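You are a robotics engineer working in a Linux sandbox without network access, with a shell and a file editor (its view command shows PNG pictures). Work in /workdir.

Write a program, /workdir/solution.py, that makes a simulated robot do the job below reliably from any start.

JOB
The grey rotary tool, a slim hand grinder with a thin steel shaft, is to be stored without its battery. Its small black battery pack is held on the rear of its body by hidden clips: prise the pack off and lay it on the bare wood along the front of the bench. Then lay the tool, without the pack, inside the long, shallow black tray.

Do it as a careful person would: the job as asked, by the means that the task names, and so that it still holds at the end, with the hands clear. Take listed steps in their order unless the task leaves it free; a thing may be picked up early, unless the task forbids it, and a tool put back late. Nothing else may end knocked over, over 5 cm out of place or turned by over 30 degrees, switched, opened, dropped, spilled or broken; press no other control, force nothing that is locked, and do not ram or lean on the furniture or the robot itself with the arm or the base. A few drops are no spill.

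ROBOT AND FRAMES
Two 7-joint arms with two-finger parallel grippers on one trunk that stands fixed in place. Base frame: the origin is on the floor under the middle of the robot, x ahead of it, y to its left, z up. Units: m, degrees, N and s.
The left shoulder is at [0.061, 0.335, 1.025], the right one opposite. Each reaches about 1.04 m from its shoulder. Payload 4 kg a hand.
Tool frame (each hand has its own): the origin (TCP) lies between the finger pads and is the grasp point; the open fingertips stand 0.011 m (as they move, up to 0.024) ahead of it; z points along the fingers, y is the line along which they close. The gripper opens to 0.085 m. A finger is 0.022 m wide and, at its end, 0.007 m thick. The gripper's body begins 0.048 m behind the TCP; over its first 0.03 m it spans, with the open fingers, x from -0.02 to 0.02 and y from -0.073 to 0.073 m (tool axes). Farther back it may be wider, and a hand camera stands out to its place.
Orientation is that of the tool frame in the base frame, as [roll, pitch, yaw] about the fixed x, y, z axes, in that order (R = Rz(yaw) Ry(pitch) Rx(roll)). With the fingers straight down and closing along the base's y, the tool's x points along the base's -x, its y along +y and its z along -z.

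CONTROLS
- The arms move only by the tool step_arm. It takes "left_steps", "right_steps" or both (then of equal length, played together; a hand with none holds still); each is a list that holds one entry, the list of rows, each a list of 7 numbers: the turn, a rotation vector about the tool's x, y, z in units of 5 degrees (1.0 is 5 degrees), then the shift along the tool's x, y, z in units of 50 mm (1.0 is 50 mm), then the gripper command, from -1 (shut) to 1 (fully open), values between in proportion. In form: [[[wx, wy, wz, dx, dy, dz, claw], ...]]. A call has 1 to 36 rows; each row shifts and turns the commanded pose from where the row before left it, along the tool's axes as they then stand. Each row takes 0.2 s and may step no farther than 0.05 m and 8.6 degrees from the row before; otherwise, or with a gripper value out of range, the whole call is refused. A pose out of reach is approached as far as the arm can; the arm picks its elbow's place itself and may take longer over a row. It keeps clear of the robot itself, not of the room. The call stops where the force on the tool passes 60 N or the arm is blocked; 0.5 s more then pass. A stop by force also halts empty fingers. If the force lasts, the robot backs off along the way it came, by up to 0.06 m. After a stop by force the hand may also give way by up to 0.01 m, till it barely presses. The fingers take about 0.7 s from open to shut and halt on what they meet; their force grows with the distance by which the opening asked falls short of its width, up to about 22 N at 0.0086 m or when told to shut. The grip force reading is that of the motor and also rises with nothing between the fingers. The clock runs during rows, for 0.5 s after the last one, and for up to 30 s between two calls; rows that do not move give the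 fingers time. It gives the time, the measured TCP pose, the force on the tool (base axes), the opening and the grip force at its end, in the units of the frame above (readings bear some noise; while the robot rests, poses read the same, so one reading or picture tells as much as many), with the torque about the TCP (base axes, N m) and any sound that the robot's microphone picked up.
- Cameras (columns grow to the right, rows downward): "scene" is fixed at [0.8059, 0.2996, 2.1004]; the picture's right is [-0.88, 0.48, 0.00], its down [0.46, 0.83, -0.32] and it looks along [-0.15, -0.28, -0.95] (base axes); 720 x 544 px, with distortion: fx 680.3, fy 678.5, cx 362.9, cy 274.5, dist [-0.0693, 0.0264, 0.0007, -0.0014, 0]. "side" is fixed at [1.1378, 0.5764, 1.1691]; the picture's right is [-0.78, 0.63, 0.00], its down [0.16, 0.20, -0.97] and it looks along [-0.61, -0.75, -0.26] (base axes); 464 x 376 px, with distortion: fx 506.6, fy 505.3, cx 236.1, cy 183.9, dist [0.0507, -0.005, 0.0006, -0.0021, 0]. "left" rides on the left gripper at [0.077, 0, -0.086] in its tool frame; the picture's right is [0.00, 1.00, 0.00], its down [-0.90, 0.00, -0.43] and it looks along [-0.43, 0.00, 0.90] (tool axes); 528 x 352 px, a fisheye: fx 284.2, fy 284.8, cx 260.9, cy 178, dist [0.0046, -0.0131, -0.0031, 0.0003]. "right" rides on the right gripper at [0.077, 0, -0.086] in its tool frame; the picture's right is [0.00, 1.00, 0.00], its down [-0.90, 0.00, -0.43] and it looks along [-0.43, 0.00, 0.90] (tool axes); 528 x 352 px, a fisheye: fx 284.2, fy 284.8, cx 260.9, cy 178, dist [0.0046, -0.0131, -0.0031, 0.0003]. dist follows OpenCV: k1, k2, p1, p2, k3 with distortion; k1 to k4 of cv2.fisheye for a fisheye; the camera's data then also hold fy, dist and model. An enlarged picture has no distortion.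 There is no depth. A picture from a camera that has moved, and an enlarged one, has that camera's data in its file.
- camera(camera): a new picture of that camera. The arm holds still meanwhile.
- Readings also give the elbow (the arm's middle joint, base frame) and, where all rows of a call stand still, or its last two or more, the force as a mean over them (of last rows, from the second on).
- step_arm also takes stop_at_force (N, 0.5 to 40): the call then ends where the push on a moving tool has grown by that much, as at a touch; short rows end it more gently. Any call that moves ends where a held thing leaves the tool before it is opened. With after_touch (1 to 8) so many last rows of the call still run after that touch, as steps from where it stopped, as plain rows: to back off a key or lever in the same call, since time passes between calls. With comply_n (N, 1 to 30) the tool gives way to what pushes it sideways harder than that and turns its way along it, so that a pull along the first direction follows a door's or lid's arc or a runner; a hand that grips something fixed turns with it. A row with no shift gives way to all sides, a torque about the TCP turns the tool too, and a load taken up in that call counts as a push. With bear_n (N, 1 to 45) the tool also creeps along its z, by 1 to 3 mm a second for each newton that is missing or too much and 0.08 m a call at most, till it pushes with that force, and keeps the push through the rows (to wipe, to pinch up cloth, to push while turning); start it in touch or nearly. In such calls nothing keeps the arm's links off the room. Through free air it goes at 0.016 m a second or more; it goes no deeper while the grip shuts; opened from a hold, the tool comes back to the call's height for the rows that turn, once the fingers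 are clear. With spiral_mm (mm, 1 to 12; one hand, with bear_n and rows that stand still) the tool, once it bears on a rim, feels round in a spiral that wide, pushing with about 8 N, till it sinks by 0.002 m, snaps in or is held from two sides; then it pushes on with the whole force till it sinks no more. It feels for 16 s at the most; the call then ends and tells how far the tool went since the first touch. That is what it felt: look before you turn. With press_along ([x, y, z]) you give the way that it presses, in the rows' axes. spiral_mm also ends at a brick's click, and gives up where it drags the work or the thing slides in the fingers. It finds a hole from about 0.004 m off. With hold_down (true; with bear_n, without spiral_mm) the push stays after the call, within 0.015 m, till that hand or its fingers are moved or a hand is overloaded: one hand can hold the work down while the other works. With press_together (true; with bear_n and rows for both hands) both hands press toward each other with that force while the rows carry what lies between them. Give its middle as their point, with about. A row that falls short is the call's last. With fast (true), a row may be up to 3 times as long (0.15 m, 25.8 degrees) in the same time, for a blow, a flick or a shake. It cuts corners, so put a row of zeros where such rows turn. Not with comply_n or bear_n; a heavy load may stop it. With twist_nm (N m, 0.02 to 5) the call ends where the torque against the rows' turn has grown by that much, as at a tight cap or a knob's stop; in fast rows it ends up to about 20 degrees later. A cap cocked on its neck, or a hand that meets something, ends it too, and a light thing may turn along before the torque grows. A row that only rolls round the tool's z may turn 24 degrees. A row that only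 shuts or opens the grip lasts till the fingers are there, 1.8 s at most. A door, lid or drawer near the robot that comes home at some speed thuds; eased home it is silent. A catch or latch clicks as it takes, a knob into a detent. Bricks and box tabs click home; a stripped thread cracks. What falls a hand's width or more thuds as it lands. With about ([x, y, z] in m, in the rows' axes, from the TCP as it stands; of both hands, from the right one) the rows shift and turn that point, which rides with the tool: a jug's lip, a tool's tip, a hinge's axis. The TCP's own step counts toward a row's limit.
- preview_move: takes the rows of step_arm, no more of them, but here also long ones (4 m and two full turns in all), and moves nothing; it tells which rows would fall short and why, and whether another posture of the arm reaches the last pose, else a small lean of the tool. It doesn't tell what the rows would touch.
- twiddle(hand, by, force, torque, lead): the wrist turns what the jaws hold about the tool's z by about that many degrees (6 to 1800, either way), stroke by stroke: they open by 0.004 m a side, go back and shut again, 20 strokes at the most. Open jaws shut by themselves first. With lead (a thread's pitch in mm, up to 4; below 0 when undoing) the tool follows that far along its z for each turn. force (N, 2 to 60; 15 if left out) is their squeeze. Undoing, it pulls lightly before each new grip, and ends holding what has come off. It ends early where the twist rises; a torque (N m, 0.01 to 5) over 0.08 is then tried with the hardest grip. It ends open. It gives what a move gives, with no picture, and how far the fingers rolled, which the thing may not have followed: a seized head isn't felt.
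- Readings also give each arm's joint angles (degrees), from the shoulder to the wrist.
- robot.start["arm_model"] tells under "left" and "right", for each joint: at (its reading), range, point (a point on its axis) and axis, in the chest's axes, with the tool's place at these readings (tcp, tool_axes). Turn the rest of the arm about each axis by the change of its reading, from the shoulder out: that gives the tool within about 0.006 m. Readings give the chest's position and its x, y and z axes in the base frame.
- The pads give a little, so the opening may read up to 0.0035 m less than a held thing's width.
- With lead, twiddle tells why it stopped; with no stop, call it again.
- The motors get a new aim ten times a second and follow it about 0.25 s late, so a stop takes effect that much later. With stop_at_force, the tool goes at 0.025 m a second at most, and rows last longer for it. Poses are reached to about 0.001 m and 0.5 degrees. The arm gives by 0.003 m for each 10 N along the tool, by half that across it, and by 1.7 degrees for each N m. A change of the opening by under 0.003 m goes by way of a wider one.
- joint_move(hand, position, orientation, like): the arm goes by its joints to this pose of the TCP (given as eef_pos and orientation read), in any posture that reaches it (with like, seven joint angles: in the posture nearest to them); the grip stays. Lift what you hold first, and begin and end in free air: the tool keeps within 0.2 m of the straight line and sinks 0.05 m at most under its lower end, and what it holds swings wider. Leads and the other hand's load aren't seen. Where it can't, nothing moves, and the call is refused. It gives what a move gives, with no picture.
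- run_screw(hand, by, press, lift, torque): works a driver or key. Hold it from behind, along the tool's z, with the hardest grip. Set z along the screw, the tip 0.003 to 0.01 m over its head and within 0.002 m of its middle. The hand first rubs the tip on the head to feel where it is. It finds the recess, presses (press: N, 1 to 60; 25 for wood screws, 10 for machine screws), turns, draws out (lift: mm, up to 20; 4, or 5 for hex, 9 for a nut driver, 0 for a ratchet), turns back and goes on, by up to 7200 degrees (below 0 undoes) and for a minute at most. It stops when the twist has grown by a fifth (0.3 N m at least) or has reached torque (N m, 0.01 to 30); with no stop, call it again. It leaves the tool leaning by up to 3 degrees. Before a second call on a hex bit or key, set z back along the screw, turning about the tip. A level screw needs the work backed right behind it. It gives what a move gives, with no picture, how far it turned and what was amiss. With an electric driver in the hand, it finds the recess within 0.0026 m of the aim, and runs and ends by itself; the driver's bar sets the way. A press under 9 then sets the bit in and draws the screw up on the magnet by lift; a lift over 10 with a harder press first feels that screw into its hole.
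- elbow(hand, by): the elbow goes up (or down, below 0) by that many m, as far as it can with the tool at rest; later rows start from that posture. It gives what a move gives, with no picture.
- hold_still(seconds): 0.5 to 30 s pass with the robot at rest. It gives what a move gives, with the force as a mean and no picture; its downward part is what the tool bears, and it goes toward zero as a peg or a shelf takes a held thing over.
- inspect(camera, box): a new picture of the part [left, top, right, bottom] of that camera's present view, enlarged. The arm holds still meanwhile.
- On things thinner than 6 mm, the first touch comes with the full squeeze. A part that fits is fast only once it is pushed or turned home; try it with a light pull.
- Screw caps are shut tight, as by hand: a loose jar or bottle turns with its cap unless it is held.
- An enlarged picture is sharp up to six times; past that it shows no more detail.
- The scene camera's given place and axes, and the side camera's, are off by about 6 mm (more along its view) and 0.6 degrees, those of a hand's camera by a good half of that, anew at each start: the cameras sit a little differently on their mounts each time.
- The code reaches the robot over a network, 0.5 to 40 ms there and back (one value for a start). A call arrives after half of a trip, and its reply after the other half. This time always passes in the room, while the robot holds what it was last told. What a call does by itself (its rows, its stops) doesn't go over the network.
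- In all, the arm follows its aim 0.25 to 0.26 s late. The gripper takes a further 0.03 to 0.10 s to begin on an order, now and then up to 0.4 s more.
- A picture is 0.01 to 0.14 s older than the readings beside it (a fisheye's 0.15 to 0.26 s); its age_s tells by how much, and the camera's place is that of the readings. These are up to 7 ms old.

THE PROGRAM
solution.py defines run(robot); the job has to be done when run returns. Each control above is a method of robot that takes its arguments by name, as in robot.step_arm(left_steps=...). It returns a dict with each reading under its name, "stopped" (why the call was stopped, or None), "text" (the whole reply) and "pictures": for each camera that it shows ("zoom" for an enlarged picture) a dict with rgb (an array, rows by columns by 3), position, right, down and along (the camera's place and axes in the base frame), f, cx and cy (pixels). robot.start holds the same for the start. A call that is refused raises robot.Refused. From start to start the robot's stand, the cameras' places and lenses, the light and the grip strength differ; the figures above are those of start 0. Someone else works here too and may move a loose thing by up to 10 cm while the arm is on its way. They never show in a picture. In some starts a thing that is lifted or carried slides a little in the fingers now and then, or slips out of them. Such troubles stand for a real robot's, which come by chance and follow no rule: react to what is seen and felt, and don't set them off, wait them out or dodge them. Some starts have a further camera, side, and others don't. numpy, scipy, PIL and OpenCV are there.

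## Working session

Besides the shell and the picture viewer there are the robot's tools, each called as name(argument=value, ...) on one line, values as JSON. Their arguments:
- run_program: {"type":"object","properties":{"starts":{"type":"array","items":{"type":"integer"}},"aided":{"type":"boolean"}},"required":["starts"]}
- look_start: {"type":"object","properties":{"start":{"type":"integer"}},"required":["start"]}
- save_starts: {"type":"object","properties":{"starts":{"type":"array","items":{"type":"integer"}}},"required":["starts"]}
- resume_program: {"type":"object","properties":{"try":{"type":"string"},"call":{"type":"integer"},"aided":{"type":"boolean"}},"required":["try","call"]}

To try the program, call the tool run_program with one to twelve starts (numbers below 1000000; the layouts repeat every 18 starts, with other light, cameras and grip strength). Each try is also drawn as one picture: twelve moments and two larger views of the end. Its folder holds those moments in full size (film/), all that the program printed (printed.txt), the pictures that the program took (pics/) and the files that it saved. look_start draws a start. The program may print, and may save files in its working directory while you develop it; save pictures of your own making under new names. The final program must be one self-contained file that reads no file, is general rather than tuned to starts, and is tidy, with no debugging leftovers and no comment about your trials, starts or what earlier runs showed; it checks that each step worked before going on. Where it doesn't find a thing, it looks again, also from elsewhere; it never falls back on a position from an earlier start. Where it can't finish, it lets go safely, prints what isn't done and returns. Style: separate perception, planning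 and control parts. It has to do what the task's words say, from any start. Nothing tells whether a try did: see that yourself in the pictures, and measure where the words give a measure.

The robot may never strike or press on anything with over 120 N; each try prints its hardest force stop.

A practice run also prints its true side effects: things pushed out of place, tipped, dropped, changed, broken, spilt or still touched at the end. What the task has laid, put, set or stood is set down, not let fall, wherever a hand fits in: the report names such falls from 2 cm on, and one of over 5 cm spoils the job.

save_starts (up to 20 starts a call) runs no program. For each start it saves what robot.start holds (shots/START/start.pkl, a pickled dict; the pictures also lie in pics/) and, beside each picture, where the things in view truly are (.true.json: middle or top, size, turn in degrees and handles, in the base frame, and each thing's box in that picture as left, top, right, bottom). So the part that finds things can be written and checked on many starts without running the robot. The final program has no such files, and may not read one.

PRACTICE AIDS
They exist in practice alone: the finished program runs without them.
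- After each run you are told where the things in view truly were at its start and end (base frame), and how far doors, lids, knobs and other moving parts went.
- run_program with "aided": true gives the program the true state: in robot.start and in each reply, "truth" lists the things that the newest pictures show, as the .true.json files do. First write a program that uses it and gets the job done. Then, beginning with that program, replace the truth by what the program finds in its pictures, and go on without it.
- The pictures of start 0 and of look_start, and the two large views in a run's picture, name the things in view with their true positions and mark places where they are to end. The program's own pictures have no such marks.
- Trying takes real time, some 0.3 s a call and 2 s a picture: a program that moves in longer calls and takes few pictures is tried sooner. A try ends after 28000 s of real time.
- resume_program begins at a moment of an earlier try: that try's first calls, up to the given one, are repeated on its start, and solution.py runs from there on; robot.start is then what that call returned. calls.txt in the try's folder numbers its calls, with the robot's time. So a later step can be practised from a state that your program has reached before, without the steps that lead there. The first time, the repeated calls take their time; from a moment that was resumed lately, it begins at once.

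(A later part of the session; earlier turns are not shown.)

```bash
cd /workdir && cat build.sh && wc -l src/*.py && cat src/a_base.py src/b_perception.py
```

```text
#!/bin/bash
cd /workdir
cat src/a_base.py src/b_perception.py src/c_planning.py src/d_control.py src/e_job.py > src/p2.py
cp src/p2.py solution.py
[ "$1" = dev ] && cat dev/shim.py >> solution.py
if [ -n "$2" ]; then cat dev/faults.py >> solution.py; echo "SEED = 0; SHARE = dict(droppack=(0.05, 0.6), droptool=(0.2, 1.0))" >> solution.py; echo "$2" >> solution.py; fi
python -m py_compile solution.py && wc -l solution.py
   269 src/a_base.py
   315 src/b_perception.py
   290 src/c_planning.py
   194 src/d_control.py
   384 src/e_job.py
   208 src/p1.py
  1452 src/p2.py
  3112 total
"""Take the battery pack off the rotary tool, lay it on the bare wood, and lay the tool in the tray.

One hand holds the tool's rear down on the bench while the other prises the pack off. Every step
begins with a look and ends with a check; after a setback the hands let go and the scene is read anew.
Lengths are in metres and angles in degrees, in the robot's base frame, unless a name says otherwise.
"""
from contextlib import suppress
from dataclasses import dataclass
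from functools import lru_cache
from itertools import islice, product

import cv2
import numpy as np
from scipy.ndimage import maximum_filter1d
from scipy.optimize import minimize
from scipy.spatial import ConvexHull
from scipy.spatial.transform import Rotation
from scipy.stats import siegelslopes

# ------------------------------------------------------------------------------------------ geometry

UP = np.array([0.0, 0.0, 1.0])


def unit(vectors):
    vectors = np.asarray(vectors, float)
    return vectors / (np.linalg.norm(vectors, axis=-1, keepdims=True) + 1e-12)


def rotation(vector):
    return cv2.Rodrigues(np.asarray(vector, float))[0]


def turn(axis, degrees):
    return rotation(np.eye(3)['xyz'.index(axis)] * np.radians(degrees))


def wrap(degrees, period=360.0):
    return (degrees + period / 2) % period - period / 2


class Pose:
    """A frame: its origin, and its axes as the columns of a matrix."""

    def __init__(self, place, axes=np.eye(3)):
        self.place = np.array(place, float)
        self.axes = np.array(axes, float)

    @classmethod
    def lying(cls, place, heading, rise=0.0):
        return cls(place, turn('z', heading) @ turn('y', -rise))

    @property
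    def heading(self):
        return np.degrees(np.arctan2(self.axes[1, 0], self.axes[0, 0]))

    @property
    def rise(self):
        return np.degrees(np.arcsin(np.clip(self.axes[2, 0], -1, 1)))

    def apply(self, points):
        return np.asarray(points, float) @ self.axes.T + self.place

    def local(self, points):
        return (np.asarray(points, float) - self.place) @ self.axes

    def inverse(self):
        return Pose(self.local(np.zeros(3)), self.axes.T)

    def __matmul__(self, other):
        return Pose(self.apply(other.place), self.axes @ other.axes)

    def moved(self, shift):
        return Pose(self.place + shift, self.axes)

    def turn_to(self, other):
        return Rotation.from_matrix(self.axes.T @ other.axes).as_rotvec()

    def toward(self, other, share):
        return Pose(self.place + share * (other.place - self.place),
                    self.axes @ rotation(share * self.turn_to(other)))

    def near(self, other, distance, degrees):
        return (np.linalg.norm(self.place - other.place) < distance
                and np.linalg.norm(self.turn_to(other)) < np.radians(degrees))


# ------------------------------------------------------------------------- shapes of things and hands

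BRIGHT, DARK, PLAIN = 1, -1, 0


class Solid:
    """A convex part. Its tone says whether it is brighter or darker than what surrounds it off the wood."""

    def __init__(self, corners_mm, tone=PLAIN):
        self.corners = np.array(corners_mm, float) / 1000
        self.planes = ConvexHull(self.corners).equations
        self.tone = tone

    def distance(self, point):
        return (self.planes[:, :3] @ point + self.planes[:, 3]).max()

    def hides(self, points, eye):
        height = points @ self.planes[:, :3].T + self.planes[:, 3] + 2e-4
        slope = (eye - points) @ self.planes[:, :3].T + 1e-12
        crossing = -height / slope
        enter = np.where(slope < 0, crossing, 0).max(axis=1)
        leave = np.where(slope > 0, crossing, 1).min(axis=1)
        return enter < leave

    def outline(self, eye, spacing):
        """Points along the silhouette as seen from the eye, and their outward normals."""
        rays = self.corners - eye
        flat = rays[:, :2] * (rays[:, 2].mean() / rays[:, 2:])
        order = cv2.convexHull(flat.astype(np.float32), returnPoints=False)[:, 0]
        order = np.append(order, order[0])
        arc = np.append(0, np.cumsum(np.linalg.norm(np.diff(flat[order], axis=0), axis=1)))
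        at = np.arange(spacing / 2, arc[-1], spacing)
        k = np.searchsorted(arc, at) - 1
        side = self.corners[order[k + 1]] - self.corners[order[k]]
        points = self.corners[order[k]] + side * ((at - arc[k]) / (arc[k + 1] - arc[k]))[:, None]
        normals = unit(np.cross(side, points - eye))
        outward = np.sum(normals * (points - self.corners.mean(axis=0)), axis=1)
        return points, normals * np.sign(outward)[:, None]


def block(xs, ys, zs, tone=PLAIN):
    return Solid(list(product(xs, ys, zs)), tone)


def spindle(profile, tone):
    """An eight-sided part along x, from pairs of position and radius in mm."""
    angles = np.radians(22.5 + 45 * np.arange(8))
    return Solid([(x, r * np.cos(a) / 0.924, r * np.sin(a) / 0.924) for x, r in profile for a in angles], tone)


def slab(size, corner, bevels, tone=PLAIN):
    """A box about the origin with rounded upright edges; the bevels set in its bottom and top. All in mm."""
    length, width, height = np.array(size) / 2
    levels = [(-height, bevels[0]), (-height + 3 * bevels[0], 0), (height - bevels[1], 0), (height, bevels[1])]
    return Solid([(sx * (length - inset - corner * (1 - np.cos(a))), sy * (width - inset - corner * (1 - np.sin(a))), z)
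                  for sx, sy in product((-1, 1), repeat=2) for z, inset in levels
                  for a in np.radians([0, 30, 60, 90])], tone)


class Shape:
    """A thing made of convex parts, with the spacing at which its outline is sampled."""

    def __init__(self, parts, spacing):
        self.parts, self.spacing = parts, spacing
        self.size = np.ptp(np.vstack([part.corners for part in parts]), axis=0)

    def edges(self, eye, reach):
        """Pairs of points just inside and outside of the visible edges, with their tones and weights."""
        pairs, tones, weights = [], [], []
        for part in self.parts:
            points, normals = part.outline(eye, self.spacing)
            shown = np.ones(len(points), bool)
            for other in self.parts:
                if other is not part:
                    shown &= ~other.hides(points, eye)
            points, normals = points[shown], normals[shown]
            inward = min(reach, np.ptp(part.corners, axis=0)[:2].min() / 2)
            pairs.append(np.stack([points - inward * normals, points + reach * normals]))
            tones.append(np.full(len(points), part.tone))
            weights.append(1 + (min(self.size[0] / self.size[1], 3) - 1) * (1 - normals[:, 1] ** 2))
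        return np.concatenate(pairs, axis=1), np.concatenate(tones), np.concatenate(weights)


# The tool's frame has its origin on the axis at the centre of mass, and x toward the tip.
TOOL_BODY = [(-85, 10), (-79.5, 15.5), (-57, 17), (57, 17), (69.5, 12)]
TOOL_COLLET = [(69.5, 11), (88, 11), (93, 7.5)]
TOOL_CHUCK = [(93, 4.3), (113, 4.3), (118, 2.5)]
TOOL_SHAFT = [(118, 1.7), (166, 1.7)]
TOOL_STONE = [(166, 4), (177, 4), (183.5, 0.5)]
TOOL_SWITCH = block((24, 38), (-5, 5), (17, 23), DARK)
TOOL = Shape([spindle(TOOL_BODY, BRIGHT), spindle(TOOL_COLLET, DARK), spindle(TOOL_CHUCK, BRIGHT),
              spindle(TOOL_SHAFT, BRIGHT), spindle(TOOL_STONE, BRIGHT), TOOL_SWITCH], 0.003)
TOOL_PROFILE = np.array(TOOL_BODY + TOOL_COLLET + TOOL_CHUCK + TOOL_SHAFT + TOOL_STONE) / 1000
TOOL_REAR, TOOL_TIP, TOOL_RADIUS = TOOL_PROFILE[0, 0], TOOL_PROFILE[-1, 0], 0.017
TOOL_WIDTH = 2 * TOOL_RADIUS
TOOL_MIDDLE = np.array([(TOOL_REAR + TOOL_TIP) / 2, 0, 0])

SEAT = Pose((-0.040, 0, 0.024))
SEATED_PACK = Shape([slab((32, 20, 14), 1.5, (1, 1), DARK)], 0.0015)
LOOSE_PACKS = [Shape([slab(size, 1.5, (1, 1), DARK)], 0.0015)
               for size in ((32, 20, 14), (32, 14, 20), (20, 14, 32))]

TRAY = Shape([slab((303, 103.5, 18), 8, (5, 0.5))], 0.004)
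TRAY_INSIDE = np.array([0.146, 0.046])
TRAY_FLOOR = 0.003


def fingertip_reach(opening):
    """How far the fingertips stand ahead of the grasp point."""
    return float(np.interp(opening, (0, 0.034, 0.05, 0.068, 0.085), (0.024, 0.023, 0.0205, 0.0165, 0.011)))


@lru_cache(maxsize=None)
def hand_parts(opening_mm):
    """The palm, the body, the camera, the pads and the links behind them, in the hand's frame."""
    gap, tip = opening_mm / 2, 1000 * fingertip_reach(opening_mm / 1000)
    parts = [block((-20, 20), (-38, 38), (-80, -48)), block((-38, 38), (-38, 38), (-170, -80)),
             block((38, 98), (-14, 14), (-118, -82)), block((38, 78), (-45, 45), (-168, -135)),
             block((-54, -38), (-17, 17), (-122, -82))]
    for side in (-1, 1):
        links = [(x, side * y, z) for x in (-19, 19)
                 for y, z in ((gap + 2, tip - 40), (gap + 28, tip - 42), (70, -72), (14, -72))]
        parts += [block((-11, 11), (side * gap, side * (gap + 7.5)), (tip - 38, tip)),
                  block((-9, 9), (side * gap, side * (gap + 13)), (tip - 38, tip - 6)), Solid(links)]
    return parts


def open_fingertips(opening):
    rim = [(-11, -3), (-11, 9), (-6, 10.5), (0, 11), (6, 10.5), (11, 9), (11, -3)]
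    return [Solid([(x, side * (500 * opening + y), z) for x, z in rim for y in (0, 7.5)]) for side in (-1, 1)]


@dataclass
class Thing:
    shape: Shape
    pose: Pose

    @property
    def middle(self):
        return self.pose.apply(TOOL_MIDDLE) if self.shape is TOOL else self.pose.place


@dataclass
class Bench:
    """The bench top: a frame on its front edge with x pointing inward, and the depth of the bare wood."""
    frame: Pose
    depth: float

    @property
    def top(self):
        return self.frame.place[2]

    def inboard(self, points):
        return self.frame.local(points)[..., 0]

    def along(self, points):
        return self.frame.local(points)[..., 1]


@dataclass
class Scene:
    """What has been seen of the room. Pack is the loose pack; while seated, it sits on the tool instead."""
    bench: Bench
    tray: Thing
    tool: Thing = None
    pack: Thing = None
    seated: bool = True


def distance_to_tray(points, tray):
    """The distance from the tray's outside as seen from above; below zero within it."""
    return (np.abs(tray.pose.local(points)) - TRAY.size / 2)[..., :2].max(axis=-1)


def distance_to_tool(points, tool):
    """The distance from the tool's outline as seen from above; below zero within it."""
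    if tool is None:
        return np.full(np.shape(points)[:-1], np.inf)
    x, y, _ = np.moveaxis(Pose.lying(tool.pose.place, tool.pose.heading).local(points), -1, 0)
    return np.hypot(x - np.clip(x, TOOL_REAR, TOOL_TIP), y) - np.interp(x, *TOOL_PROFILE.T)


# ---------------------------------------------------------------------------------------- perception

class View:
    """A picture with its camera. Colours are measured against the wood's, whatever the light."""

    def __init__(self, picture, offset=np.zeros(3), hiders=()):
        self.eye = np.asarray(picture['position'], float) + offset
        self.axes = np.array([picture['right'], picture['down'], picture['along']], float)
        self.focal = np.array([picture['f'], picture.get('fy', picture['f'])])
        self.centre = np.array([picture['cx'], picture['cy']])
        self.dist = picture.get('dist')
        self.fisheye = picture.get('model') == 'fisheye'
        rgb = cv2.GaussianBlur(np.asarray(picture['rgb'], np.float32), (0, 0), 0.6)
        redness = np.clip(rgb[..., 0] - rgb[..., 2], 0, 255).astype(np.uint8)
        wood = redness >= cv2.threshold(redness, 0, 255, cv2.THRESH_OTSU)[0]
        warmth = np.log((rgb[..., 0] + 15) / (rgb[..., 2] + 15))
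        warmth /= max(np.median(warmth[wood]), 0.3)
        light = np.log(rgb.mean(axis=2) + 10)
        light -= np.median(light[wood])
        wood = np.clip((warmth - 0.42) / 0.45, 0, 1) * np.clip((light + 1.5) / 0.7, 0, 1)
        self.features = np.dstack([wood, light, warmth]).astype(np.float32)
        self.open = np.ones(light.shape, np.uint8)
        for parts, pose in hiders:
            for part in parts:
                if part.distance(pose.local(self.eye)) > 0.012:
                    self.blank(pose.apply(part.corners))

    def project(self, points):
        x, y, z = np.moveaxis((np.asarray(points, float) - self.eye) @ self.axes.T, -1, 0)
        k = self.dist
        if self.fisheye:
            radius = np.hypot(x, y) + 1e-12
            angle = np.arctan2(radius, z)
            square = np.minimum(angle * angle, 2.0)
            scale = angle * (1 + square * (k[0] + square * (k[1] + square * (k[2] + square * k[3])))) / radius
            a, b = x * scale, y * scale
        else:
            a, b = x / np.maximum(z, 1e-3), y / np.maximum(z, 1e-3)
            if k is not None:
                square = np.minimum(a * a + b * b, 1.0)
                scale = 1 + square * (k[0] + square * (k[1] + square * k[4]))
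                cross = np.clip(2 * a * b, -1, 1)
                a, b = (a * scale + k[2] * cross + k[3] * (square + 2 * np.minimum(a * a, 1)),
                        b * scale + k[3] * cross + k[2] * (square + 2 * np.minimum(b * b, 1)))
        return np.clip(np.stack([a, b], axis=-1) * self.focal + self.centre, -9999, 9999).astype(np.float32)

    def blank(self, corners):
        """Leave out the pixels that a convex part covers."""
        between = (corners[:, None] + corners[None]).reshape(-1, 3) / 2
        ahead = between[(between - self.eye) @ self.axes[2] > 0.01]
        if len(ahead) > 2:
            cv2.fillConvexPoly(self.open, cv2.convexHull(np.round(self.project(ahead)).astype(np.int32)), 0)

    def sample(self, image, grid):
        return cv2.remap(image, self.project(grid), None, cv2.INTER_LINEAR, borderMode=cv2.BORDER_REPLICATE)

    def sees(self, grid):
        return cv2.remap(self.open, self.project(grid), None, cv2.INTER_NEAREST, borderValue=0) > 0

    def pixel_size(self, point):
        return np.linalg.norm(point - self.eye) / self.focal[0]

    def from_above(self, frame, xs, ys):
        """The features on a grid in the frame's plane, where that grid is seen, and its points."""
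        grid = frame.apply(np.stack(np.broadcast_arrays(xs[:, None], ys[None], 0.0), axis=-1))
        return self.sample(self.features, grid), self.sees(grid), grid


def edge_rating(view, shape, pose, reach):
    """A function that rates, up to 1, how plainly the shape's edges show at poses near this one."""
    pixel = view.pixel_size(pose.place)
    reach = max(reach, 1.3 * pixel)
    image = cv2.GaussianBlur(view.features, (0, 0), 0.45 * reach / pixel) if reach > 2 * pixel else view.features
    pairs, tones, weights = shape.edges(pose.local(view.eye), reach)
    seen = view.sees(pose.apply(pairs)).all(axis=0)
    if not seen.any():
        return lambda at: 0.0
    weights = weights[seen] / max(weights[seen].sum(), 0.5 * weights.sum())
    pairs, tones = pairs[:, seen], tones[seen]

    def rate(at):
        inside, outside = view.sample(image, at.apply(pairs))
        wood, light, warmth = (outside - inside).T
        shade = -tones * light / 0.7 - (tones == BRIGHT) * (1 - inside[:, 0]) * warmth / 0.3
        return float(weights @ np.tanh(1.3 * np.maximum(wood, shade)))
    return rate


COARSE, FINE = (0.008, 0.004), (0.002, 0.001)


def fit(view, shape, pose, reaches=COARSE + FINE, free=('shift', 'turn')):
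    """Move the pose till the shape's edges match the picture's; returns it with its rating."""
    span, none, rating = shape.size.max() / 2, np.zeros(3), 0.0
    for reach in reaches:
        rate = edge_rating(view, shape, pose, reach)
        along = unit(pose.axes[:, 0] * (1, 1, 0))
        across = np.cross(UP, along)
        kinds = {'shift': [(along, none), (across, none)], 'turn': [(none, UP / span)],
                 'depth': [((view.eye - pose.place) / span, none)], 'rise': [(none, 3 * across / span)]}
        moves = np.array([np.ravel(move) for kind in free for move in kinds[kind]])

        def posed(values, start=pose, moves=moves):
            step = values @ moves
            return Pose(start.place + step[:3], rotation(step[3:]) @ start.axes)

        simplex = np.vstack([np.zeros(len(moves)), reach * np.eye(len(moves))])
        best = minimize(lambda values: -rate(posed(values)), simplex[0], method='Nelder-Mead',
                        options={'initial_simplex': simplex, 'xatol': reach / 10, 'fatol': 1})
        pose, rating = posed(best.x), -best.fun
    return pose, rating


def blobs(image, seen, grid, size, rim, count):
    """The best places and headings for a bar of this size that stands out of a map from its rim."""
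    cell = np.linalg.norm(grid[1, 0] - grid[0, 0])
    base = np.degrees(np.arctan2(*(grid[1, 0] - grid[0, 0])[1::-1]))
    steps = np.arange(-int((size[0] / 2 + rim) / cell) - 2, int((size[0] / 2 + rim) / cell) + 3) * cell
    offsets = np.stack(np.broadcast_arrays(steps[:, None], steps[None], 0.0), axis=-1)
    signed = ((image - 0.5) * seen).astype(np.float32)
    headings, responses = np.arange(0, 180, 7.5), []
    for heading in headings:
        beyond = (np.abs(offsets @ turn('z', heading))[..., :2] - np.array(size[:2]) / 2).max(axis=-1)
        inner, outer = beyond < 0, (beyond > 0.3 * rim) & (beyond < rim)
        kernel = inner / inner.sum() - outer / outer.sum()
        responses.append(cv2.filter2D(signed, -1, kernel, borderType=cv2.BORDER_CONSTANT))
    best, which = np.max(responses, axis=0), np.argmax(responses, axis=0)
    found = []
    for _ in range(count):
        cell_index = np.unravel_index(np.argmax(best), best.shape)
        if best[cell_index] < 0.15:
            break
        found.append((best[cell_index], Pose.lying(grid[cell_index], base + headings[which[cell_index]])))
        best[np.linalg.norm(grid - grid[cell_index], axis=-1) < max(size[0] / 3, size[1])] = 0
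    return found


def bench_map(view, bench, height, cell):
    """The bare wood and its borders from above, at this height over the bench."""
    return view.from_above(bench.frame.moved(height * UP), np.arange(-0.12, bench.depth + 0.15, cell),
                           np.arange(-0.8, 0.8, cell))


def best_thing(fits, least):
    """The best of the fits, each a shape with a pose and a rating, if it is rated highly enough."""
    shape, pose, rating = max(fits, key=lambda result: result[2], default=(None, None, 0))
    return Thing(shape, pose) if rating > least else None


def find_tray_at_any_height(view):
    """The tray on a surface of unknown height: its known size tells how far away it is."""
    guesses = []
    for height in np.arange(0.5, min(view.eye[2] - 0.15, 1.25), 0.05):
        features, seen, grid = view.from_above(Pose(height * UP), np.arange(0.3, 1.2, 0.008),
                                               np.arange(-0.8, 0.8, 0.008))
        guesses += blobs(1 - features[..., 0], seen, grid, TRAY.size, 0.03, 1)
    guesses.sort(key=lambda guess: -guess[0])
    return best_thing([(TRAY, *fit(view, TRAY, pose, (0.016,) + COARSE + FINE[:1], ('shift', 'turn', 'depth')))
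                       for _, pose in guesses[:2]], 0.5)


def find_bench(view, top):
    """The front edge of the wood, and how far the wood reaches from there."""
    xs, ys = np.arange(0.3, 1.3, 0.002), np.arange(-0.7, 0.7, 0.01)
    features, seen, _ = view.from_above(Pose(top * UP), xs, ys)
    wood = ((features[..., 0] > 0.5) & seen).astype(np.uint8)
    wood = cv2.morphologyEx(wood, cv2.MORPH_OPEN, np.ones((9, 3), np.uint8))
    runs = []
    for column, y in enumerate(ys):
        changes = np.flatnonzero(np.diff(wood[:, column]))
        if len(changes) > 1 and changes[0] > 3 and seen[changes[0] - 3, column]:
            runs.append((y, xs[changes[0]], xs[changes[1]]))
    if len(runs) < 12:
        return None
    y, front, back = np.array(runs).T
    slope, offset = siegelslopes(front, y)
    on_edge = np.abs(front - slope * y - offset) < 0.005
    depths = (back - front)[on_edge & (back - front > 0.15)]
    if on_edge.mean() < 0.5 or len(depths) < 5:
        return None
    return Bench(Pose.lying((offset, 0, top), -np.degrees(np.arctan(slope))), float(np.median(depths)))


def refine_bench(view, bench, top):
    """The bench at its measured height, with the edges of the wood where a close view shows them."""
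    frame = bench.frame.moved((top - bench.top) * UP)
    xs = np.arange(-0.05, bench.depth + 0.06, 0.001)
    features, seen, _ = view.from_above(frame, xs, bench.along(view.eye) + np.arange(-0.25, 0.25, 0.004))
    wood = (features[..., 0] > 0.5).astype(int)
    steps = np.diff(wood, axis=0) * (seen[1:] & seen[:-1])

    def edge(expected, sign):
        rows, _ = np.nonzero((sign * steps > 0) & (np.abs(xs[1:] - expected) < 0.045)[:, None])
        votes = np.convolve(np.bincount(rows, minlength=len(xs)), np.ones(5), 'same')
        return xs[np.argmax(votes)] if votes.max() >= 8 else expected

    front = edge(0.0, 1)
    return Bench(frame.moved(front * frame.axes[:, 0]), edge(front + bench.depth, -1) - front)


def find_tray(view, scene):
    features, seen, grid = bench_map(view, scene.bench, TRAY.size[2] / 2, 0.006)
    known = scene.tray.pose
    guesses = [pose for _, pose in blobs(1 - features[..., 0], seen, grid, TRAY.size, 0.03, 2)]
    guesses.append(known.moved((grid[0, 0, 2] - known.place[2]) * UP))
    fits = [(TRAY, *fit(view, TRAY, pose, COARSE + FINE[:1])) for pose in guesses]
    return best_thing([one for one in fits if 0 < scene.bench.inboard(one[1].place) < scene.bench.depth], 0.45)


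def resting(tool, scene):
    """The tool's pose, at this place and heading, when it rests on the wood, the tray's floor or its rim."""
    xs = np.arange(TOOL_REAR, TOOL_TIP, 0.003)
    axis = Pose.lying(tool.place, tool.heading).apply(xs[:, None] * (1, 0, 0))
    beyond = (np.abs(scene.tray.pose.local(axis))[:, :2] - TRAY_INSIDE).max(axis=1)
    ground = np.select([beyond < 0, beyond < 0.006], [TRAY_FLOOR, TRAY.size[2]], 0.0)
    needed = scene.bench.top + ground + np.interp(xs, *TOOL_PROFILE.T)
    slopes = np.linspace(-0.3, 0.3, 241)
    heights = (needed[None] - slopes[:, None] * xs[None]).max(axis=1)
    lowest = np.argmin(heights)
    return Pose.lying((*tool.place[:2], heights[lowest]), tool.heading, np.degrees(np.arctan(slopes[lowest])))


def tool_guesses(view, scene):
    """The two likeliest rough poses: of grey bars in the picture, either way round, and the last one known."""
    features, seen, grid = bench_map(view, scene.bench, 1.4 * TOOL_RADIUS, 0.004)
    grey = (1 - features[..., 0]) * np.clip((features[..., 1] + 0.8) / 0.5, 0, 1)
    guesses = [pose @ Pose((0, 0, 0), turn('z', about)) @ Pose((0.008, 0, 0))
               for _, pose in blobs(grey, seen, grid, (0.15, 0.03), 0.016, 3) for about in (0, 180)]
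    if scene.tool:
        guesses.append(scene.tool.pose)
    rough = sorted((fit(view, TOOL, resting(pose, scene), COARSE) for pose in guesses), key=lambda one: -one[1])
    return [pose for pose, _ in rough[:2]]


def find_tool(view, scene):
    fits = []
    for pose in tool_guesses(view, scene):
        pose, _ = fit(view, TOOL, resting(pose, scene), (COARSE[1], FINE[0]))
        fits.append((TOOL, *fit(view, TOOL, resting(pose, scene), FINE)))
    return best_thing(fits, 0.47)


def find_tool_at_any_height(view, scene):
    """The tool with its distance taken from its known size, which tells the height of the bench."""
    return best_thing([(TOOL, *fit(view, TOOL, pose, free=('shift', 'turn', 'depth')))
                       for pose in tool_guesses(view, scene)], 0.55)


def find_held_tool(view, expected):
    """The tool in the fingers, where it may have slid or swivelled a little."""
    pose, _ = fit(view, TOOL, expected, COARSE[1:], ('shift',))
    tool = best_thing([(TOOL, *fit(view, TOOL, pose, (0.003,) + FINE, ('shift', 'depth', 'rise')))], 0.45)
    return tool if tool and tool.pose.near(expected, 0.025, 15) else None


def find_seated_pack(view, scene):
    """The pack on the tool, known by its outline and by being darker than the tool's back. None if the seat is bare."""
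    def light(height, xs):
        frame = scene.tool.pose.moved(height * UP)
        return view.from_above(frame, np.array(xs), np.linspace(-0.005, 0.005, 5))[0][..., 1]

    seat = scene.tool.pose @ SEAT
    pose, rating = fit(view, SEATED_PACK, seat, (0.003, 0.0015))
    on_seat = light(SEAT.place[2], SEAT.place[0] + np.linspace(-0.018, 0.018, 25))
    beside = light(TOOL_RADIUS, [*np.linspace(-0.076, -0.066, 6), *np.linspace(-0.012, 0.018, 12)])
    darkness = np.percentile(beside, 25) - np.percentile(on_seat, 10)
    if darkness + 2 * rating < 1.3:
        return None
    return Thing(SEATED_PACK, pose if rating > 0.4 and pose.near(seat, 0.012, 25) else seat)


def find_loose_pack(view, scene):
    """The pack on the wood, on whichever of its faces it lies."""
    features, seen, grid = view.from_above(scene.bench.frame.moved(0.01 * UP),
                                           np.arange(0.002, scene.bench.depth, 0.003), np.arange(-0.8, 0.8, 0.003))
    seen &= (distance_to_tray(grid, scene.tray) > 0.015) & (distance_to_tool(grid, scene.tool) > 0.004)
    seen &= unit(view.eye - grid)[..., 2] > 0.55
    fits = []
    for (_, guess), shape in product(blobs(1 - features[..., 0], seen, grid, (0.032, 0.02), 0.012, 3), LOOSE_PACKS):
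        place = (*guess.place[:2], scene.bench.top + shape.size[2] / 2)
        rough = [fit(view, shape, Pose.lying(place, guess.heading + quarter), COARSE[1:]) for quarter in (0, 90)]
        fits += [(shape, *fit(view, shape, pose, FINE)) for pose, rating in rough if rating > 0.45]
    return best_thing([(shape, pose, rating) for shape, pose, rating in fits
                       if distance_to_tool(pose.place, scene.tool) > 0.002
                       and distance_to_tray(pose.place, scene.tray) > 0.004
                       and scene.bench.inboard(pose.place) < scene.bench.depth - 0.01], 0.62)


def is_bare_wood(view, place):
    offsets = np.linspace(-0.03, 0.03, 9)
    features, seen, _ = view.from_above(Pose(place), offsets, offsets)
    return seen.all() and features[..., 0].min() > 0.5


def camera_offset(picture, hand, opening):
    """How far the hand's camera sits from its stated place, in the hand's frame, judged by the fingertips."""
    view, tips = View(picture), open_fingertips(opening)
    pose, _ = fit(view, Shape(tips, 0.001), hand, (0.004, 0.002, 0.001, 0.0005), ('shift', 'depth'))
    plainest = min(edge_rating(view, Shape([tip], 0.001), pose, 0.001)(pose) for tip in tips)
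    offset = -hand.local(pose.place)
    return offset if plainest > 0.19 and np.linalg.norm(offset) < 0.016 else None


def tool_margin(scene):
    """How far the tool stays inside the tray's rim, at the point where it comes nearest."""
    ends = scene.tray.pose.local(scene.tool.pose.apply(TOOL_PROFILE[:, :1] * (1, 0, 0)))
    return min((TRAY_INSIDE[0] - np.abs(ends[:, 0])).min(),
               (TRAY_INSIDE[1] - np.abs(ends[:, 1]) - TOOL_PROFILE[:, 1]).min() + 0.008)


def pack_on_wood(scene):
    return (0.02 < scene.bench.inboard(scene.pack.pose.place) < scene.bench.depth - 0.02
            and distance_to_tray(scene.pack.pose.place, scene.tray) > 0.02)
```

```bash
cd /workdir && cat src/c_planning.py src/d_control.py
```

```text
# ------------------------------------------------------------------------------------------ planning

FULL_OPENING = 0.085
HOVER = 0.055           # height over a grasp at which the hand stops for a last look
CLUTTER = 0.06          # height allowed for whatever stands behind the bare wood
HOLD_APPROACH = 0.07
HOLD_OPENING = 0.068
NEUTRAL_POSTURE = [0, 10, 0, 90, 0, 65, 0]


def leaning(degrees):
    """The hand pointing down and this far toward +x, with its camera on the +x side."""
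    return turn('y', -degrees) @ np.diag([1.0, -1.0, -1.0])


# The holding hand takes the tool's rear from behind, camera down, which leaves room above the pack.
HOLD = Pose((-0.059, 0, 0.004), leaning(70) @ turn('z', 180))


class Arm:
    """What one arm can reach."""

    def __init__(self, name, start):
        model = start['arm_model'][name]
        joints = np.array(model['point'])
        self.name = name
        self.shoulder = np.array(start['chest position']) + joints[1] @ np.array(start['chest axes'])
        self.length = np.linalg.norm(joints[3] - joints[1]) + np.linalg.norm(joints[5] - joints[3])
        self.wrist = np.array([0, 0, -np.linalg.norm(model['tcp'] - joints[5])])
        self.roll_sign = np.sign(np.dot(model['axis'][6], model['tool_axes'][2]))
        self.side = np.sign(self.shoulder[1])

    def stretch(self, pose):
        return np.linalg.norm(pose.apply(self.wrist) - self.shoulder) / self.length

    def reaches(self, *poses):
        return all(0.45 < self.stretch(pose) < 0.985
                   and pose.axes[:, 2] @ unit((pose.apply(self.wrist) - self.shoulder) * (1, 1, 0)) > -0.2
                   for pose in poses)

    def bearing(self, place):
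        return np.degrees(np.arctan2(*(place - self.shoulder)[1::-1]))


@dataclass
class Grasp:
    """The hand's pose in a thing's frame, the thing's width there, and the opening to come in with."""
    arm: Arm
    grip: Pose
    width: float
    opening: float


def skyline(points, scene, margin, skip=None):
    """The height of whatever lies under these points or within the margin, apart from the thing to skip."""
    inboard, rim = scene.bench.inboard(points), distance_to_tray(points, scene.tray)
    height = scene.bench.top + np.select(
        [inboard > scene.bench.depth + 0.025, rim < -0.006 - margin, rim < margin, inboard > -margin],
        [CLUTTER, TRAY_FLOOR, TRAY.size[2], 0.0], -1.0)
    boxes = [] if scene.seated or scene.pack is None else [scene.pack]
    if scene.tool and scene.tool is not skip:
        x = np.clip(scene.tool.pose.local(points)[..., 0], TOOL_REAR, TOOL_TIP)
        back = scene.tool.pose.place[2] + x * scene.tool.pose.axes[2, 0] + np.interp(x, *TOOL_PROFILE.T)
        back += 0.006 * (np.abs(x - TOOL_SWITCH.corners[:, 0].mean()) < 0.007 + margin)
        height = np.where(distance_to_tool(points, scene.tool) < margin, np.maximum(height, back), height)
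    if scene.tool and scene.seated:
        boxes.append(Thing(SEATED_PACK, scene.tool.pose @ SEAT))
    for box in boxes:
        if box is not skip:
            over = (np.abs(box.pose.local(points)) - box.shape.size / 2)[..., :2].max(axis=-1) < margin
            height = np.where(over, np.maximum(height, box.pose.place[2] + box.shape.size[2] / 2), height)
    return height


@lru_cache(maxsize=None)
def hand_points(opening_mm):
    shares = np.array([0, 0.2, 0.4])[:, None, None, None]
    return np.vstack([(part.corners[:, None] * (1 - shares) + part.corners[None] * shares).reshape(-1, 3)
                      for part in hand_parts(opening_mm)])


def clearance(pose, opening, scene, margin=0.002, skip=None):
    """How far the hand stays above everything on the bench."""
    points = pose.apply(hand_points(round(1000 * opening)))
    return (points[:, 2] - skyline(points, scene, margin, skip)).min()


def has_room(arm, pose, width, opening, scene, thing):
    """Whether the hand can get to this pose from above, and open and shut there on the thing."""
    return (arm.reaches(pose, pose.moved(0.03 * UP))
            and all(clearance(pose, gap, scene, skip=thing) > 0.0015 for gap in np.linspace(opening, width, 3)))


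def grip_at(lean, depth, width):
    """The leaning hand with its pads about the origin, their lowest corner this far below it."""
    sine, cosine = np.sin(np.radians(lean)), np.cos(np.radians(lean))
    return Pose((-0.012 * sine, 0, fingertip_reach(width) * cosine + 0.011 * sine - depth), leaning(lean))


def viewpoint(arm, place, heading, distance=0.26):
    """A pose from which the hand's camera looks at this place, from as nearly above as the arm allows."""
    bearing = arm.bearing(place)
    headings = [(abs(wrap(heading - bearing)) / 20, heading), (12, bearing)]
    options = sorted((tilt + cost, tilt, toward) for cost, toward in headings for tilt in (0, 10, 20, 30, 40))
    for _, tilt, toward in options:
        axes = turn('z', toward) @ leaning(25.5 + tilt)
        eye = place - distance * turn('z', toward) @ leaning(tilt)[:, 2]
        pose = Pose(eye - axes @ (0.077, 0, -0.086), axes)
        if arm.reaches(pose):
            return pose
    return None


def parking(arm):
    return Pose(arm.shoulder + (0.33, 0.06 * arm.side, 0.1), leaning(15))


def is_twisted(joints):
    """Whether the wrist is bent backward, or the upper arm or the forearm is rolled far round."""
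    return joints[5] < 0 or max(abs(joints[2]), abs(joints[4])) > 110


def between(start, end, step, degrees):
    angle = np.degrees(np.linalg.norm(start.turn_to(end)))
    count = int(max(np.linalg.norm(end.place - start.place) / step, angle / degrees)) + 1
    return [start.toward(end, share) for share in np.linspace(0, 1, count + 1)[1:]]


def through(poses, step, degrees):
    return [pose for start, end in zip(poses, poses[1:]) for pose in between(start, end, step, degrees)]


def routes(arm, start, end, wrist_roll, scene):
    """Paths through free air, best first: the hand rolls the way that its last joint has room for."""
    axis = np.cross(start.axes[:, 2], end.axes[:, 2])
    swing = unit(axis) * np.arctan2(np.linalg.norm(axis), start.axes[:, 2] @ end.axes[:, 2])
    twist = Pose((0, 0, 0), (rotation(swing) @ start.axes).T @ end.axes).heading
    twists = [angle for angle in (twist, twist - 360 * np.sign(twist)) if abs(angle) < 270]
    twists.sort(key=lambda angle: abs(wrist_roll + arm.roll_sign * angle) + abs(angle) / 3)
    for twist, lift in product(twists, (None, 0.0, 0.05, 0.12)):
        first, last = start, end
        if lift is not None:
            level = max(start.place[2], end.place[2]) + lift
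            first, last = (pose.moved((level - pose.place[2]) * UP) for pose in (start, end))
        shift = last.place - first.place
        count = int(max(np.linalg.norm(shift) / 0.04, np.hypot(np.degrees(np.linalg.norm(swing)), twist) / 8)) + 1
        across = [Pose(first.place + share * shift, rotation(share * swing) @ start.axes @ turn('z', share * twist))
                  for share in np.linspace(0, 1, count + 1)[1:]]
        if scene is not None:
            room = [clearance(pose, FULL_OPENING, scene, 0.01) for pose in [start] + across + [end]]
            if min(room) < min(0.015, room[0], room[-1]) - 0.001:
                continue
        yield across if lift is None else between(start, first, 0.04, 8) + across + between(last, end, 0.04, 8)


def carry_path(scene, thing, end):
    """The thing's poses till it hangs over the end: just above what lies below, and short of the clutter."""
    if thing.shape is TOOL:
        xs = np.linspace(TOOL_REAR, TOOL_TIP, 45)
        underside, margin, gap = np.column_stack([xs, 0 * xs, -np.interp(xs, *TOOL_PROFILE.T)]), 0.03, 0.014
    else:
        underside, margin, gap = thing.shape.parts[0].corners, 0.015, 0.007
    poses, heights = [], []
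    for pose in between(thing.pose, end, 0.02, 5):
        overshoot = scene.bench.inboard(pose.apply(underside)).max() - scene.bench.depth - 0.015
        poses.append(pose.moved(-max(overshoot, 0) * scene.bench.frame.axes[:, 0]))
        points = poses[-1].apply(underside)
        heights.append(pose.place[2] + (skyline(points, scene, margin, thing) - points[:, 2]).max() + gap)
    heights = maximum_filter1d(heights, 3)
    lifted = thing.pose.moved(max(heights[0] - thing.pose.place[2], gap) * UP)
    return [lifted] + [pose.moved((height - pose.place[2]) * UP) for pose, height in zip(poses, heights)]


def hold_poses(tool):
    """Where the holding hand waits behind the tool, and where it holds it."""
    hold = Pose.lying(tool.place, tool.heading) @ HOLD
    return hold @ Pose((0, 0, -HOLD_APPROACH)), hold


def can_hold(arm, scene):
    poses = hold_poses(scene.tool.pose)
    return (abs(scene.tool.pose.rise) < 1.5 and arm.reaches(*poses)
            and all(clearance(pose, HOLD_OPENING, scene, 0.006, scene.tool) > 0.001 for pose in poses))


def plan_prising(arm, pack):
    """The most upright grasp on the seated pack that the arm can make."""
    for lean in (3, 6, 9, 12):
        grip = grip_at(lean, 0.0055, 0.02)
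        if arm.reaches((pack @ grip).moved(0.04 * UP)) and arm.stretch(pack @ grip) < 0.955:
            return Grasp(arm, grip, 0.02, 0.04)
    return None


def work_poses(holder, worker, scene):
    """Where the tool can lie for both hands to work on it, best first: at the edge, turned to keep its tip
    over the wood, with the pack well inboard and clear of the tray."""
    bench, options = scene.bench, []
    axis = np.linspace(TOOL_REAR, TOOL_TIP, 12)[:, None] * (1, 0, 0)
    for along in np.arange(-0.45, 0.45, 0.01):
        pose = bench.frame @ Pose.lying((0.015, along, TOOL_RADIUS), -25 * holder.side) @ Pose((-TOOL_REAR, 0, 0))
        prising = plan_prising(worker, pose @ SEAT)
        if not (prising and holder.reaches(*hold_poses(pose))):
            continue
        if distance_to_tray(pose.apply(axis), scene.tray).min() < 0.1:
            continue
        if not scene.seated and scene.pack and distance_to_tool(scene.pack.pose.place, Thing(TOOL, pose)) < 0.07:
            continue
        strain = max(worker.stretch(pose @ SEAT @ grip_at(8, 0, 0.02)), holder.stretch(pose @ grip_at(45, 0, TOOL_WIDTH)))
        options.append((strain + 0.3 * np.linalg.norm(pose.place - scene.tool.pose.place), pose))
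    return [pose for _, pose in sorted(options, key=lambda option: option[0])]


def tray_poses(scene):
    """The tool's possible poses in the tray, in the tray's frame, each with a cost."""
    floor = TRAY_FLOOR + TOOL_RADIUS - TRAY.size[2] / 2
    return [(2.5 * abs(skew), Pose.lying((0, 0, floor), about + skew) @ Pose(-TOOL_MIDDLE))
            for about in (0, 180) for skew in (0, -5, 5)]


def rolled(tool, degrees):
    """The eight-sided tool tipped over one of the two edges of the flat on which it rests."""
    edge = Pose((0, -0.007 * np.sign(degrees), -TOOL_RADIUS))
    return tool @ edge @ Pose((0, 0, 0), turn('x', degrees)) @ edge.inverse()


def in_fingers(hand, tool):
    """The hand's pose in the frame of the tool that it holds: the pads centre the tool and square it up."""
    seen = hand.inverse() @ tool
    forward = unit(seen.axes[:, 0] * (1, 0, 1))
    sideways = np.array([0, np.sign(seen.axes[1, 1]), 0])
    return Pose(seen.place * (1, 0, 1), np.column_stack([forward, sideways, np.cross(forward, sideways)])).inverse()


def plan_transfers(arms, scene, ends):
    """Ways of bringing the tool to one of the ends, each a cost with a pose.
    Returns pairs of a grasp and the tool's pose as it is to be set down, best first."""
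    tool, options = scene.tool, []
    rolls = (0, -8, 8, -16, 16) + (() if scene.seated else (-24, 24))
    placings = sorted(((cost + abs(roll) + abs(wrap(end.heading - tool.pose.heading)) / 5, rolled(end, roll))
                       for cost, end in ends for roll in rolls), key=lambda placing: placing[0])
    for arm, about, lean in product(arms, (0, 180), (45, 30, 15)):
        for depth in (0.009, 0.005, 0.001, -0.002):
            grip = Pose((0.002, 0, 0), turn('z', about)) @ grip_at(lean, depth, TOOL_WIDTH)
            picks = ((roll, opening, Pose((0, 0, 0), turn('x', roll)) @ grip) for roll in rolls for opening in (0.066, 0.05))
            pick = next((pick for pick in picks
                         if has_room(arm, tool.pose @ pick[2], TOOL_WIDTH, pick[1], scene, tool)), None)
            placing = pick and next((placing for placing in placings
                                     if has_room(arm, placing[1] @ grip, TOOL_WIDTH, 0.048, scene, tool)), None)
            if placing:
                cost = placing[0] + 1.5 * abs(pick[0]) + (45 - lean) / 3 + about / 9 - 1500 * depth - 300 * pick[1]
                options.append((cost, Grasp(arm, pick[2], TOOL_WIDTH, pick[1]), placing[1]))
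                break
    return [option[1:] for option in sorted(options, key=lambda option: option[0])]


def plan_pack_grasps(arms, scene):
    """Grasps on the loose pack for which the fingers have room, the most natural first."""
    pack, options = scene.pack, []
    depth = min(pack.shape.size[2] / 2 - 0.003, 0.007)
    for arm, quarter, lean, aside, slack in product(arms, (0, 90, 180, 270), (0, 12, 25, 40),
                                                    (0, -0.006, 0.006), (0.02, 0.01)):
        width = pack.shape.size[0 if quarter % 180 else 1]
        awkward = abs(wrap(pack.pose.heading + quarter - arm.bearing(pack.pose.place)))
        if awkward < 115:
            grip = Pose((0, 0, 0), turn('z', quarter)) @ grip_at(lean, depth, width).moved((aside, 0, 0))
            cost = awkward / 4 + abs(lean - 12) / 2 + 500 * width + 2000 * abs(aside) - 1500 * slack
            options.append((cost, Grasp(arm, grip, width, width + slack)))
    options.sort(key=lambda option: option[0])
    return [grasp for _, grasp in options
            if has_room(grasp.arm, pack.pose @ grasp.grip, grasp.width, grasp.opening, scene, pack)]


def plan_pack_spot(grasp, pack, scene, view):
    """The pack's pose on bare wood, inboard of the edge and out of the way of the tool and the tray."""
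    bench, options = scene.bench, []
    tool_at, pack_at = bench.along(scene.tool.pose.place), bench.along(pack.pose.place)
    away = np.sign(tool_at - bench.along(scene.tray.pose.place))
    for inboard, shift in product(np.arange(0.05, bench.depth - 0.06, 0.01), np.arange(-0.36, 0.36, 0.02)):
        place = bench.frame.apply((inboard, pack_at + shift, 0))
        pose = Pose.lying(place + pack.shape.size[2] / 2 * UP, pack.pose.heading)
        room = min(distance_to_tool(place, scene.tool), distance_to_tray(place, scene.tray))
        if room > 0.06 and grasp.arm.reaches((pose @ grasp.grip).moved(0.03 * UP)):
            in_the_way = away * (pack_at + shift - tool_at) < 0
            cost = np.linalg.norm(place - pack.pose.place) - 2 * min(room, 0.14) - 2 * min(inboard, 0.1) + in_the_way
            options.append((cost, place, pose))
    options.sort(key=lambda option: option[0])
    return next((pose for _, place, pose in options if is_bare_wood(view, place)), None)


# ------------------------------------------------------------------------------------------- control

class Setback(Exception):
    """A step didn't go as planned."""


class OutOfReach(Setback):
    """The arm has no way of making a planned move."""


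def required(value, complaint):
    if value is None:
        raise Setback(complaint)
    return value


class Body:
    """The robot's controls, its latest readings, and its two hands."""

    def __init__(self, robot):
        self.robot, self.readings = robot, robot.start
        self.hands = {name: Hand(self, Arm(name, robot.start)) for name in ('left', 'right')}

    def ask(self, control, **arguments):
        try:
            return getattr(self.robot, control)(**arguments)
        except self.robot.Refused as refusal:
            raise Setback(f'{control} was refused: {refusal}') from refusal

    def act(self, control, **arguments):
        """Make a move, and check afterwards that each hand still holds what it held."""
        self.readings = self.ask(control, **arguments)
        for hand in self.hands.values():
            if hand.held_width and hand.opening < hand.held_width - 0.004:
                hand.held_width = None
                raise Setback(f'what the {hand.arm.name} hand held has slipped out')
        return self.readings

    def picture(self, camera):
        return self.ask('camera', camera=camera)['pictures'][camera]

    def view(self, camera, offset=np.zeros(3)):
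        """A new picture, without the parts that the hands cover."""
        hands = [(hand_parts(round(1000 * hand.opening)), hand.pose) for hand in self.hands.values()]
        return View(self.picture(camera), offset, hands)


class Hand:
    """One hand's moves, each of them checked."""

    STILL = np.zeros(6)

    def __init__(self, body, arm):
        self.body, self.arm = body, arm
        self.asked_opening = FULL_OPENING
        self.held_width = None
        self.camera_offset = None

    def reading(self, name):
        return self.body.readings[f'{self.arm.name}_{name}']

    @property
    def pose(self):
        axes = Rotation.from_euler('xyz', self.reading('orientation'), degrees=True).as_matrix()
        return Pose(self.reading('eef_pos'), axes)

    @property
    def opening(self):
        return self.reading('grip_width')

    def view(self):
        offset = np.zeros(3) if self.camera_offset is None else self.pose.axes @ self.camera_offset
        return self.body.view(self.arm.name, offset)

    def calibrate(self):
        self.camera_offset = camera_offset(self.body.picture(self.arm.name), self.pose, self.opening)

    def steps(self, rows):
        """The argument of step_arm for rows of a turn in radians and a shift in metres."""
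        claw = float(np.clip(2 * self.asked_opening / FULL_OPENING - 1, -1, 1))
        rows = [[*(np.degrees(row[:3]) / 5).tolist(), *(np.asarray(row[3:]) / 0.05).tolist(), claw] for row in rows]
        return {f'{self.arm.name}_steps': [rows]}

    def rows_through(self, path):
        return [np.r_[before.turn_to(after), before.local(after.place)]
                for before, after in zip([self.pose] + path, path)]

    def can_follow(self, path):
        rows = self.rows_through(path[::-(len(path) // 36 + 1)][::-1])
        return 'fall short' not in self.body.ask('preview_move', **self.steps(rows))['text']

    def follow(self, path, **options):
        """Go through closely spaced poses. Returns why the robot stopped short, or None."""
        for first in range(0, len(path), 32):
            part = between(self.pose, path[first], 0.045, 8.3) + path[first + 1:first + 32]
            stopped = self.body.act('step_arm', **self.steps(self.rows_through(part) + [self.STILL]), **options)['stopped']
            if stopped or not self.pose.near(part[-1], 0.008, 3):
                return stopped or 'out of reach'
        return None

    def go_through(self, path):
        """Follow the path to its end, going on after a warning of a slip if the fingers still hold their load."""
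        stopped = self.follow(path)
        if stopped and 'left the tool' in stopped:
            self.body.act('hold_still', seconds=1.0)
            gaps = [np.linalg.norm(row * (1, 1, 1, 10, 10, 10)) for pose in path for row in self.rows_through([pose])]
            stopped = self.follow(path[int(np.argmin(gaps)):])
        if stopped:
            raise Setback(f'the {self.arm.name} hand did not get there: {stopped}')

    def move(self, *ends, step=0.03, degrees=6):
        """Go in straight lines through the ends."""
        self.go_through(through((self.pose,) + ends, step, degrees))

    def feel_toward(self, end, force):
        """Go slowly, stopping at a touch. Returns how far short of the end it was stopped, or 0 if it got there."""
        stopped = self.follow(between(self.pose, end, 0.02, 4), stop_at_force=force)
        return np.linalg.norm(self.pose.place - end.place) if stopped else 0.0

    def untwist(self):
        """Rise and draw back as far as the arm's posture allows, then park the arm in its neutral posture."""
        home = parking(self.arm)
        raised = self.pose.moved(np.clip(home.place[2] - self.pose.place[2], 0, 0.15) * UP)
        drawn = raised.moved(np.clip(self.arm.stretch(raised) - 0.8, 0, 0.1) * unit(self.arm.shoulder - raised.place))
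        for pose in (raised, drawn):
            self.follow(between(self.pose, pose, 0.04, 8))
        self.body.act('joint_move', hand=self.arm.name, position=home.place.tolist(), like=NEUTRAL_POSTURE,
                      orientation=Rotation.from_matrix(home.axes).as_euler('xyz', degrees=True).tolist())

    def travel(self, end, opening, scene, onward=()):
        """Take the empty hand through free air, arriving in a posture from which it can follow the onward poses."""
        self.asked_opening = opening
        if self.pose.near(end, 0.002, 1) and abs(self.opening - opening) < 0.004 and not onward:
            return
        for afresh in (False, True):
            if afresh:
                self.untwist()
            elif is_twisted(self.reading('joint angles')):
                continue
            for path in routes(self.arm, self.pose, end, self.reading('joint angles')[6], scene):
                if self.can_follow(path + through((end, *onward), 0.04, 8)):
                    return self.go_through(path)
        raise OutOfReach(f'the {self.arm.name} hand has no way to where it is needed')

    def set_opening(self, opening):
        self.asked_opening, self.held_width = opening, None
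        self.body.act('step_arm', **self.steps([self.STILL] * 3))

    def shut_on(self, width):
        self.set_opening(0.0)
        found = self.opening
        if abs(found - width) > 0.008:
            self.set_opening(max(found, width) + 0.015)
            raise Setback(f'the {self.arm.name} hand shut to {found:.3f} m, not on {width:.3f} m')
        self.held_width = found

    def force_after(self, rows, **options):
        readings = self.body.act('step_arm', **self.steps(rows + [self.STILL] * 2), **options)
        return np.array(readings.get(f'{self.arm.name}_mean force', self.reading('wrist_force')))

    def prise(self):
        """Lever what the fingers hold about its front lower edge and lift it, a little at a time, till it is free."""
        start, resting_force = self.pose, self.force_after([])
        lever = np.array([0, np.radians(0.5), 0, 0, 0, -0.00125])
        for _ in range(14):
            pull = np.linalg.norm(self.force_after([lever], about=[0.016, 0, 0.025]) - resting_force)
            if 'pop' in self.body.readings['text'] or (self.pose.place[2] > start.place[2] + 0.008 and pull < 2):
                return
            if pull > 25:
                break
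        self.move(start)
        raise Setback('the pack did not come off')

    def set_down(self, expected, force):
        """Lower what is held till it touches, which has to be at about the expected height."""
        short = self.feel_toward(expected.moved(-0.010 * UP), force)
        if short > 0.022:
            raise Setback('what was being set down met something too early')
        if not short:
            raise Setback('what was being set down met nothing')

    def release(self):
        """Open, and back away: backward if the hand lies nearly level, else upward."""
        if self.held_width:
            self.set_opening(self.held_width + 0.015)
        pose = self.pose
        fingers = pose.axes[:, 2]
        if fingers[2] > -0.45:
            way = [pose.moved(-HOLD_APPROACH * fingers)]
        else:
            way = [pose.moved(0.03 * UP), pose.moved(HOVER * UP - 0.03 * fingers * (1, 1, 0))]
        self.follow(through([pose] + way, 0.02, 5))
```

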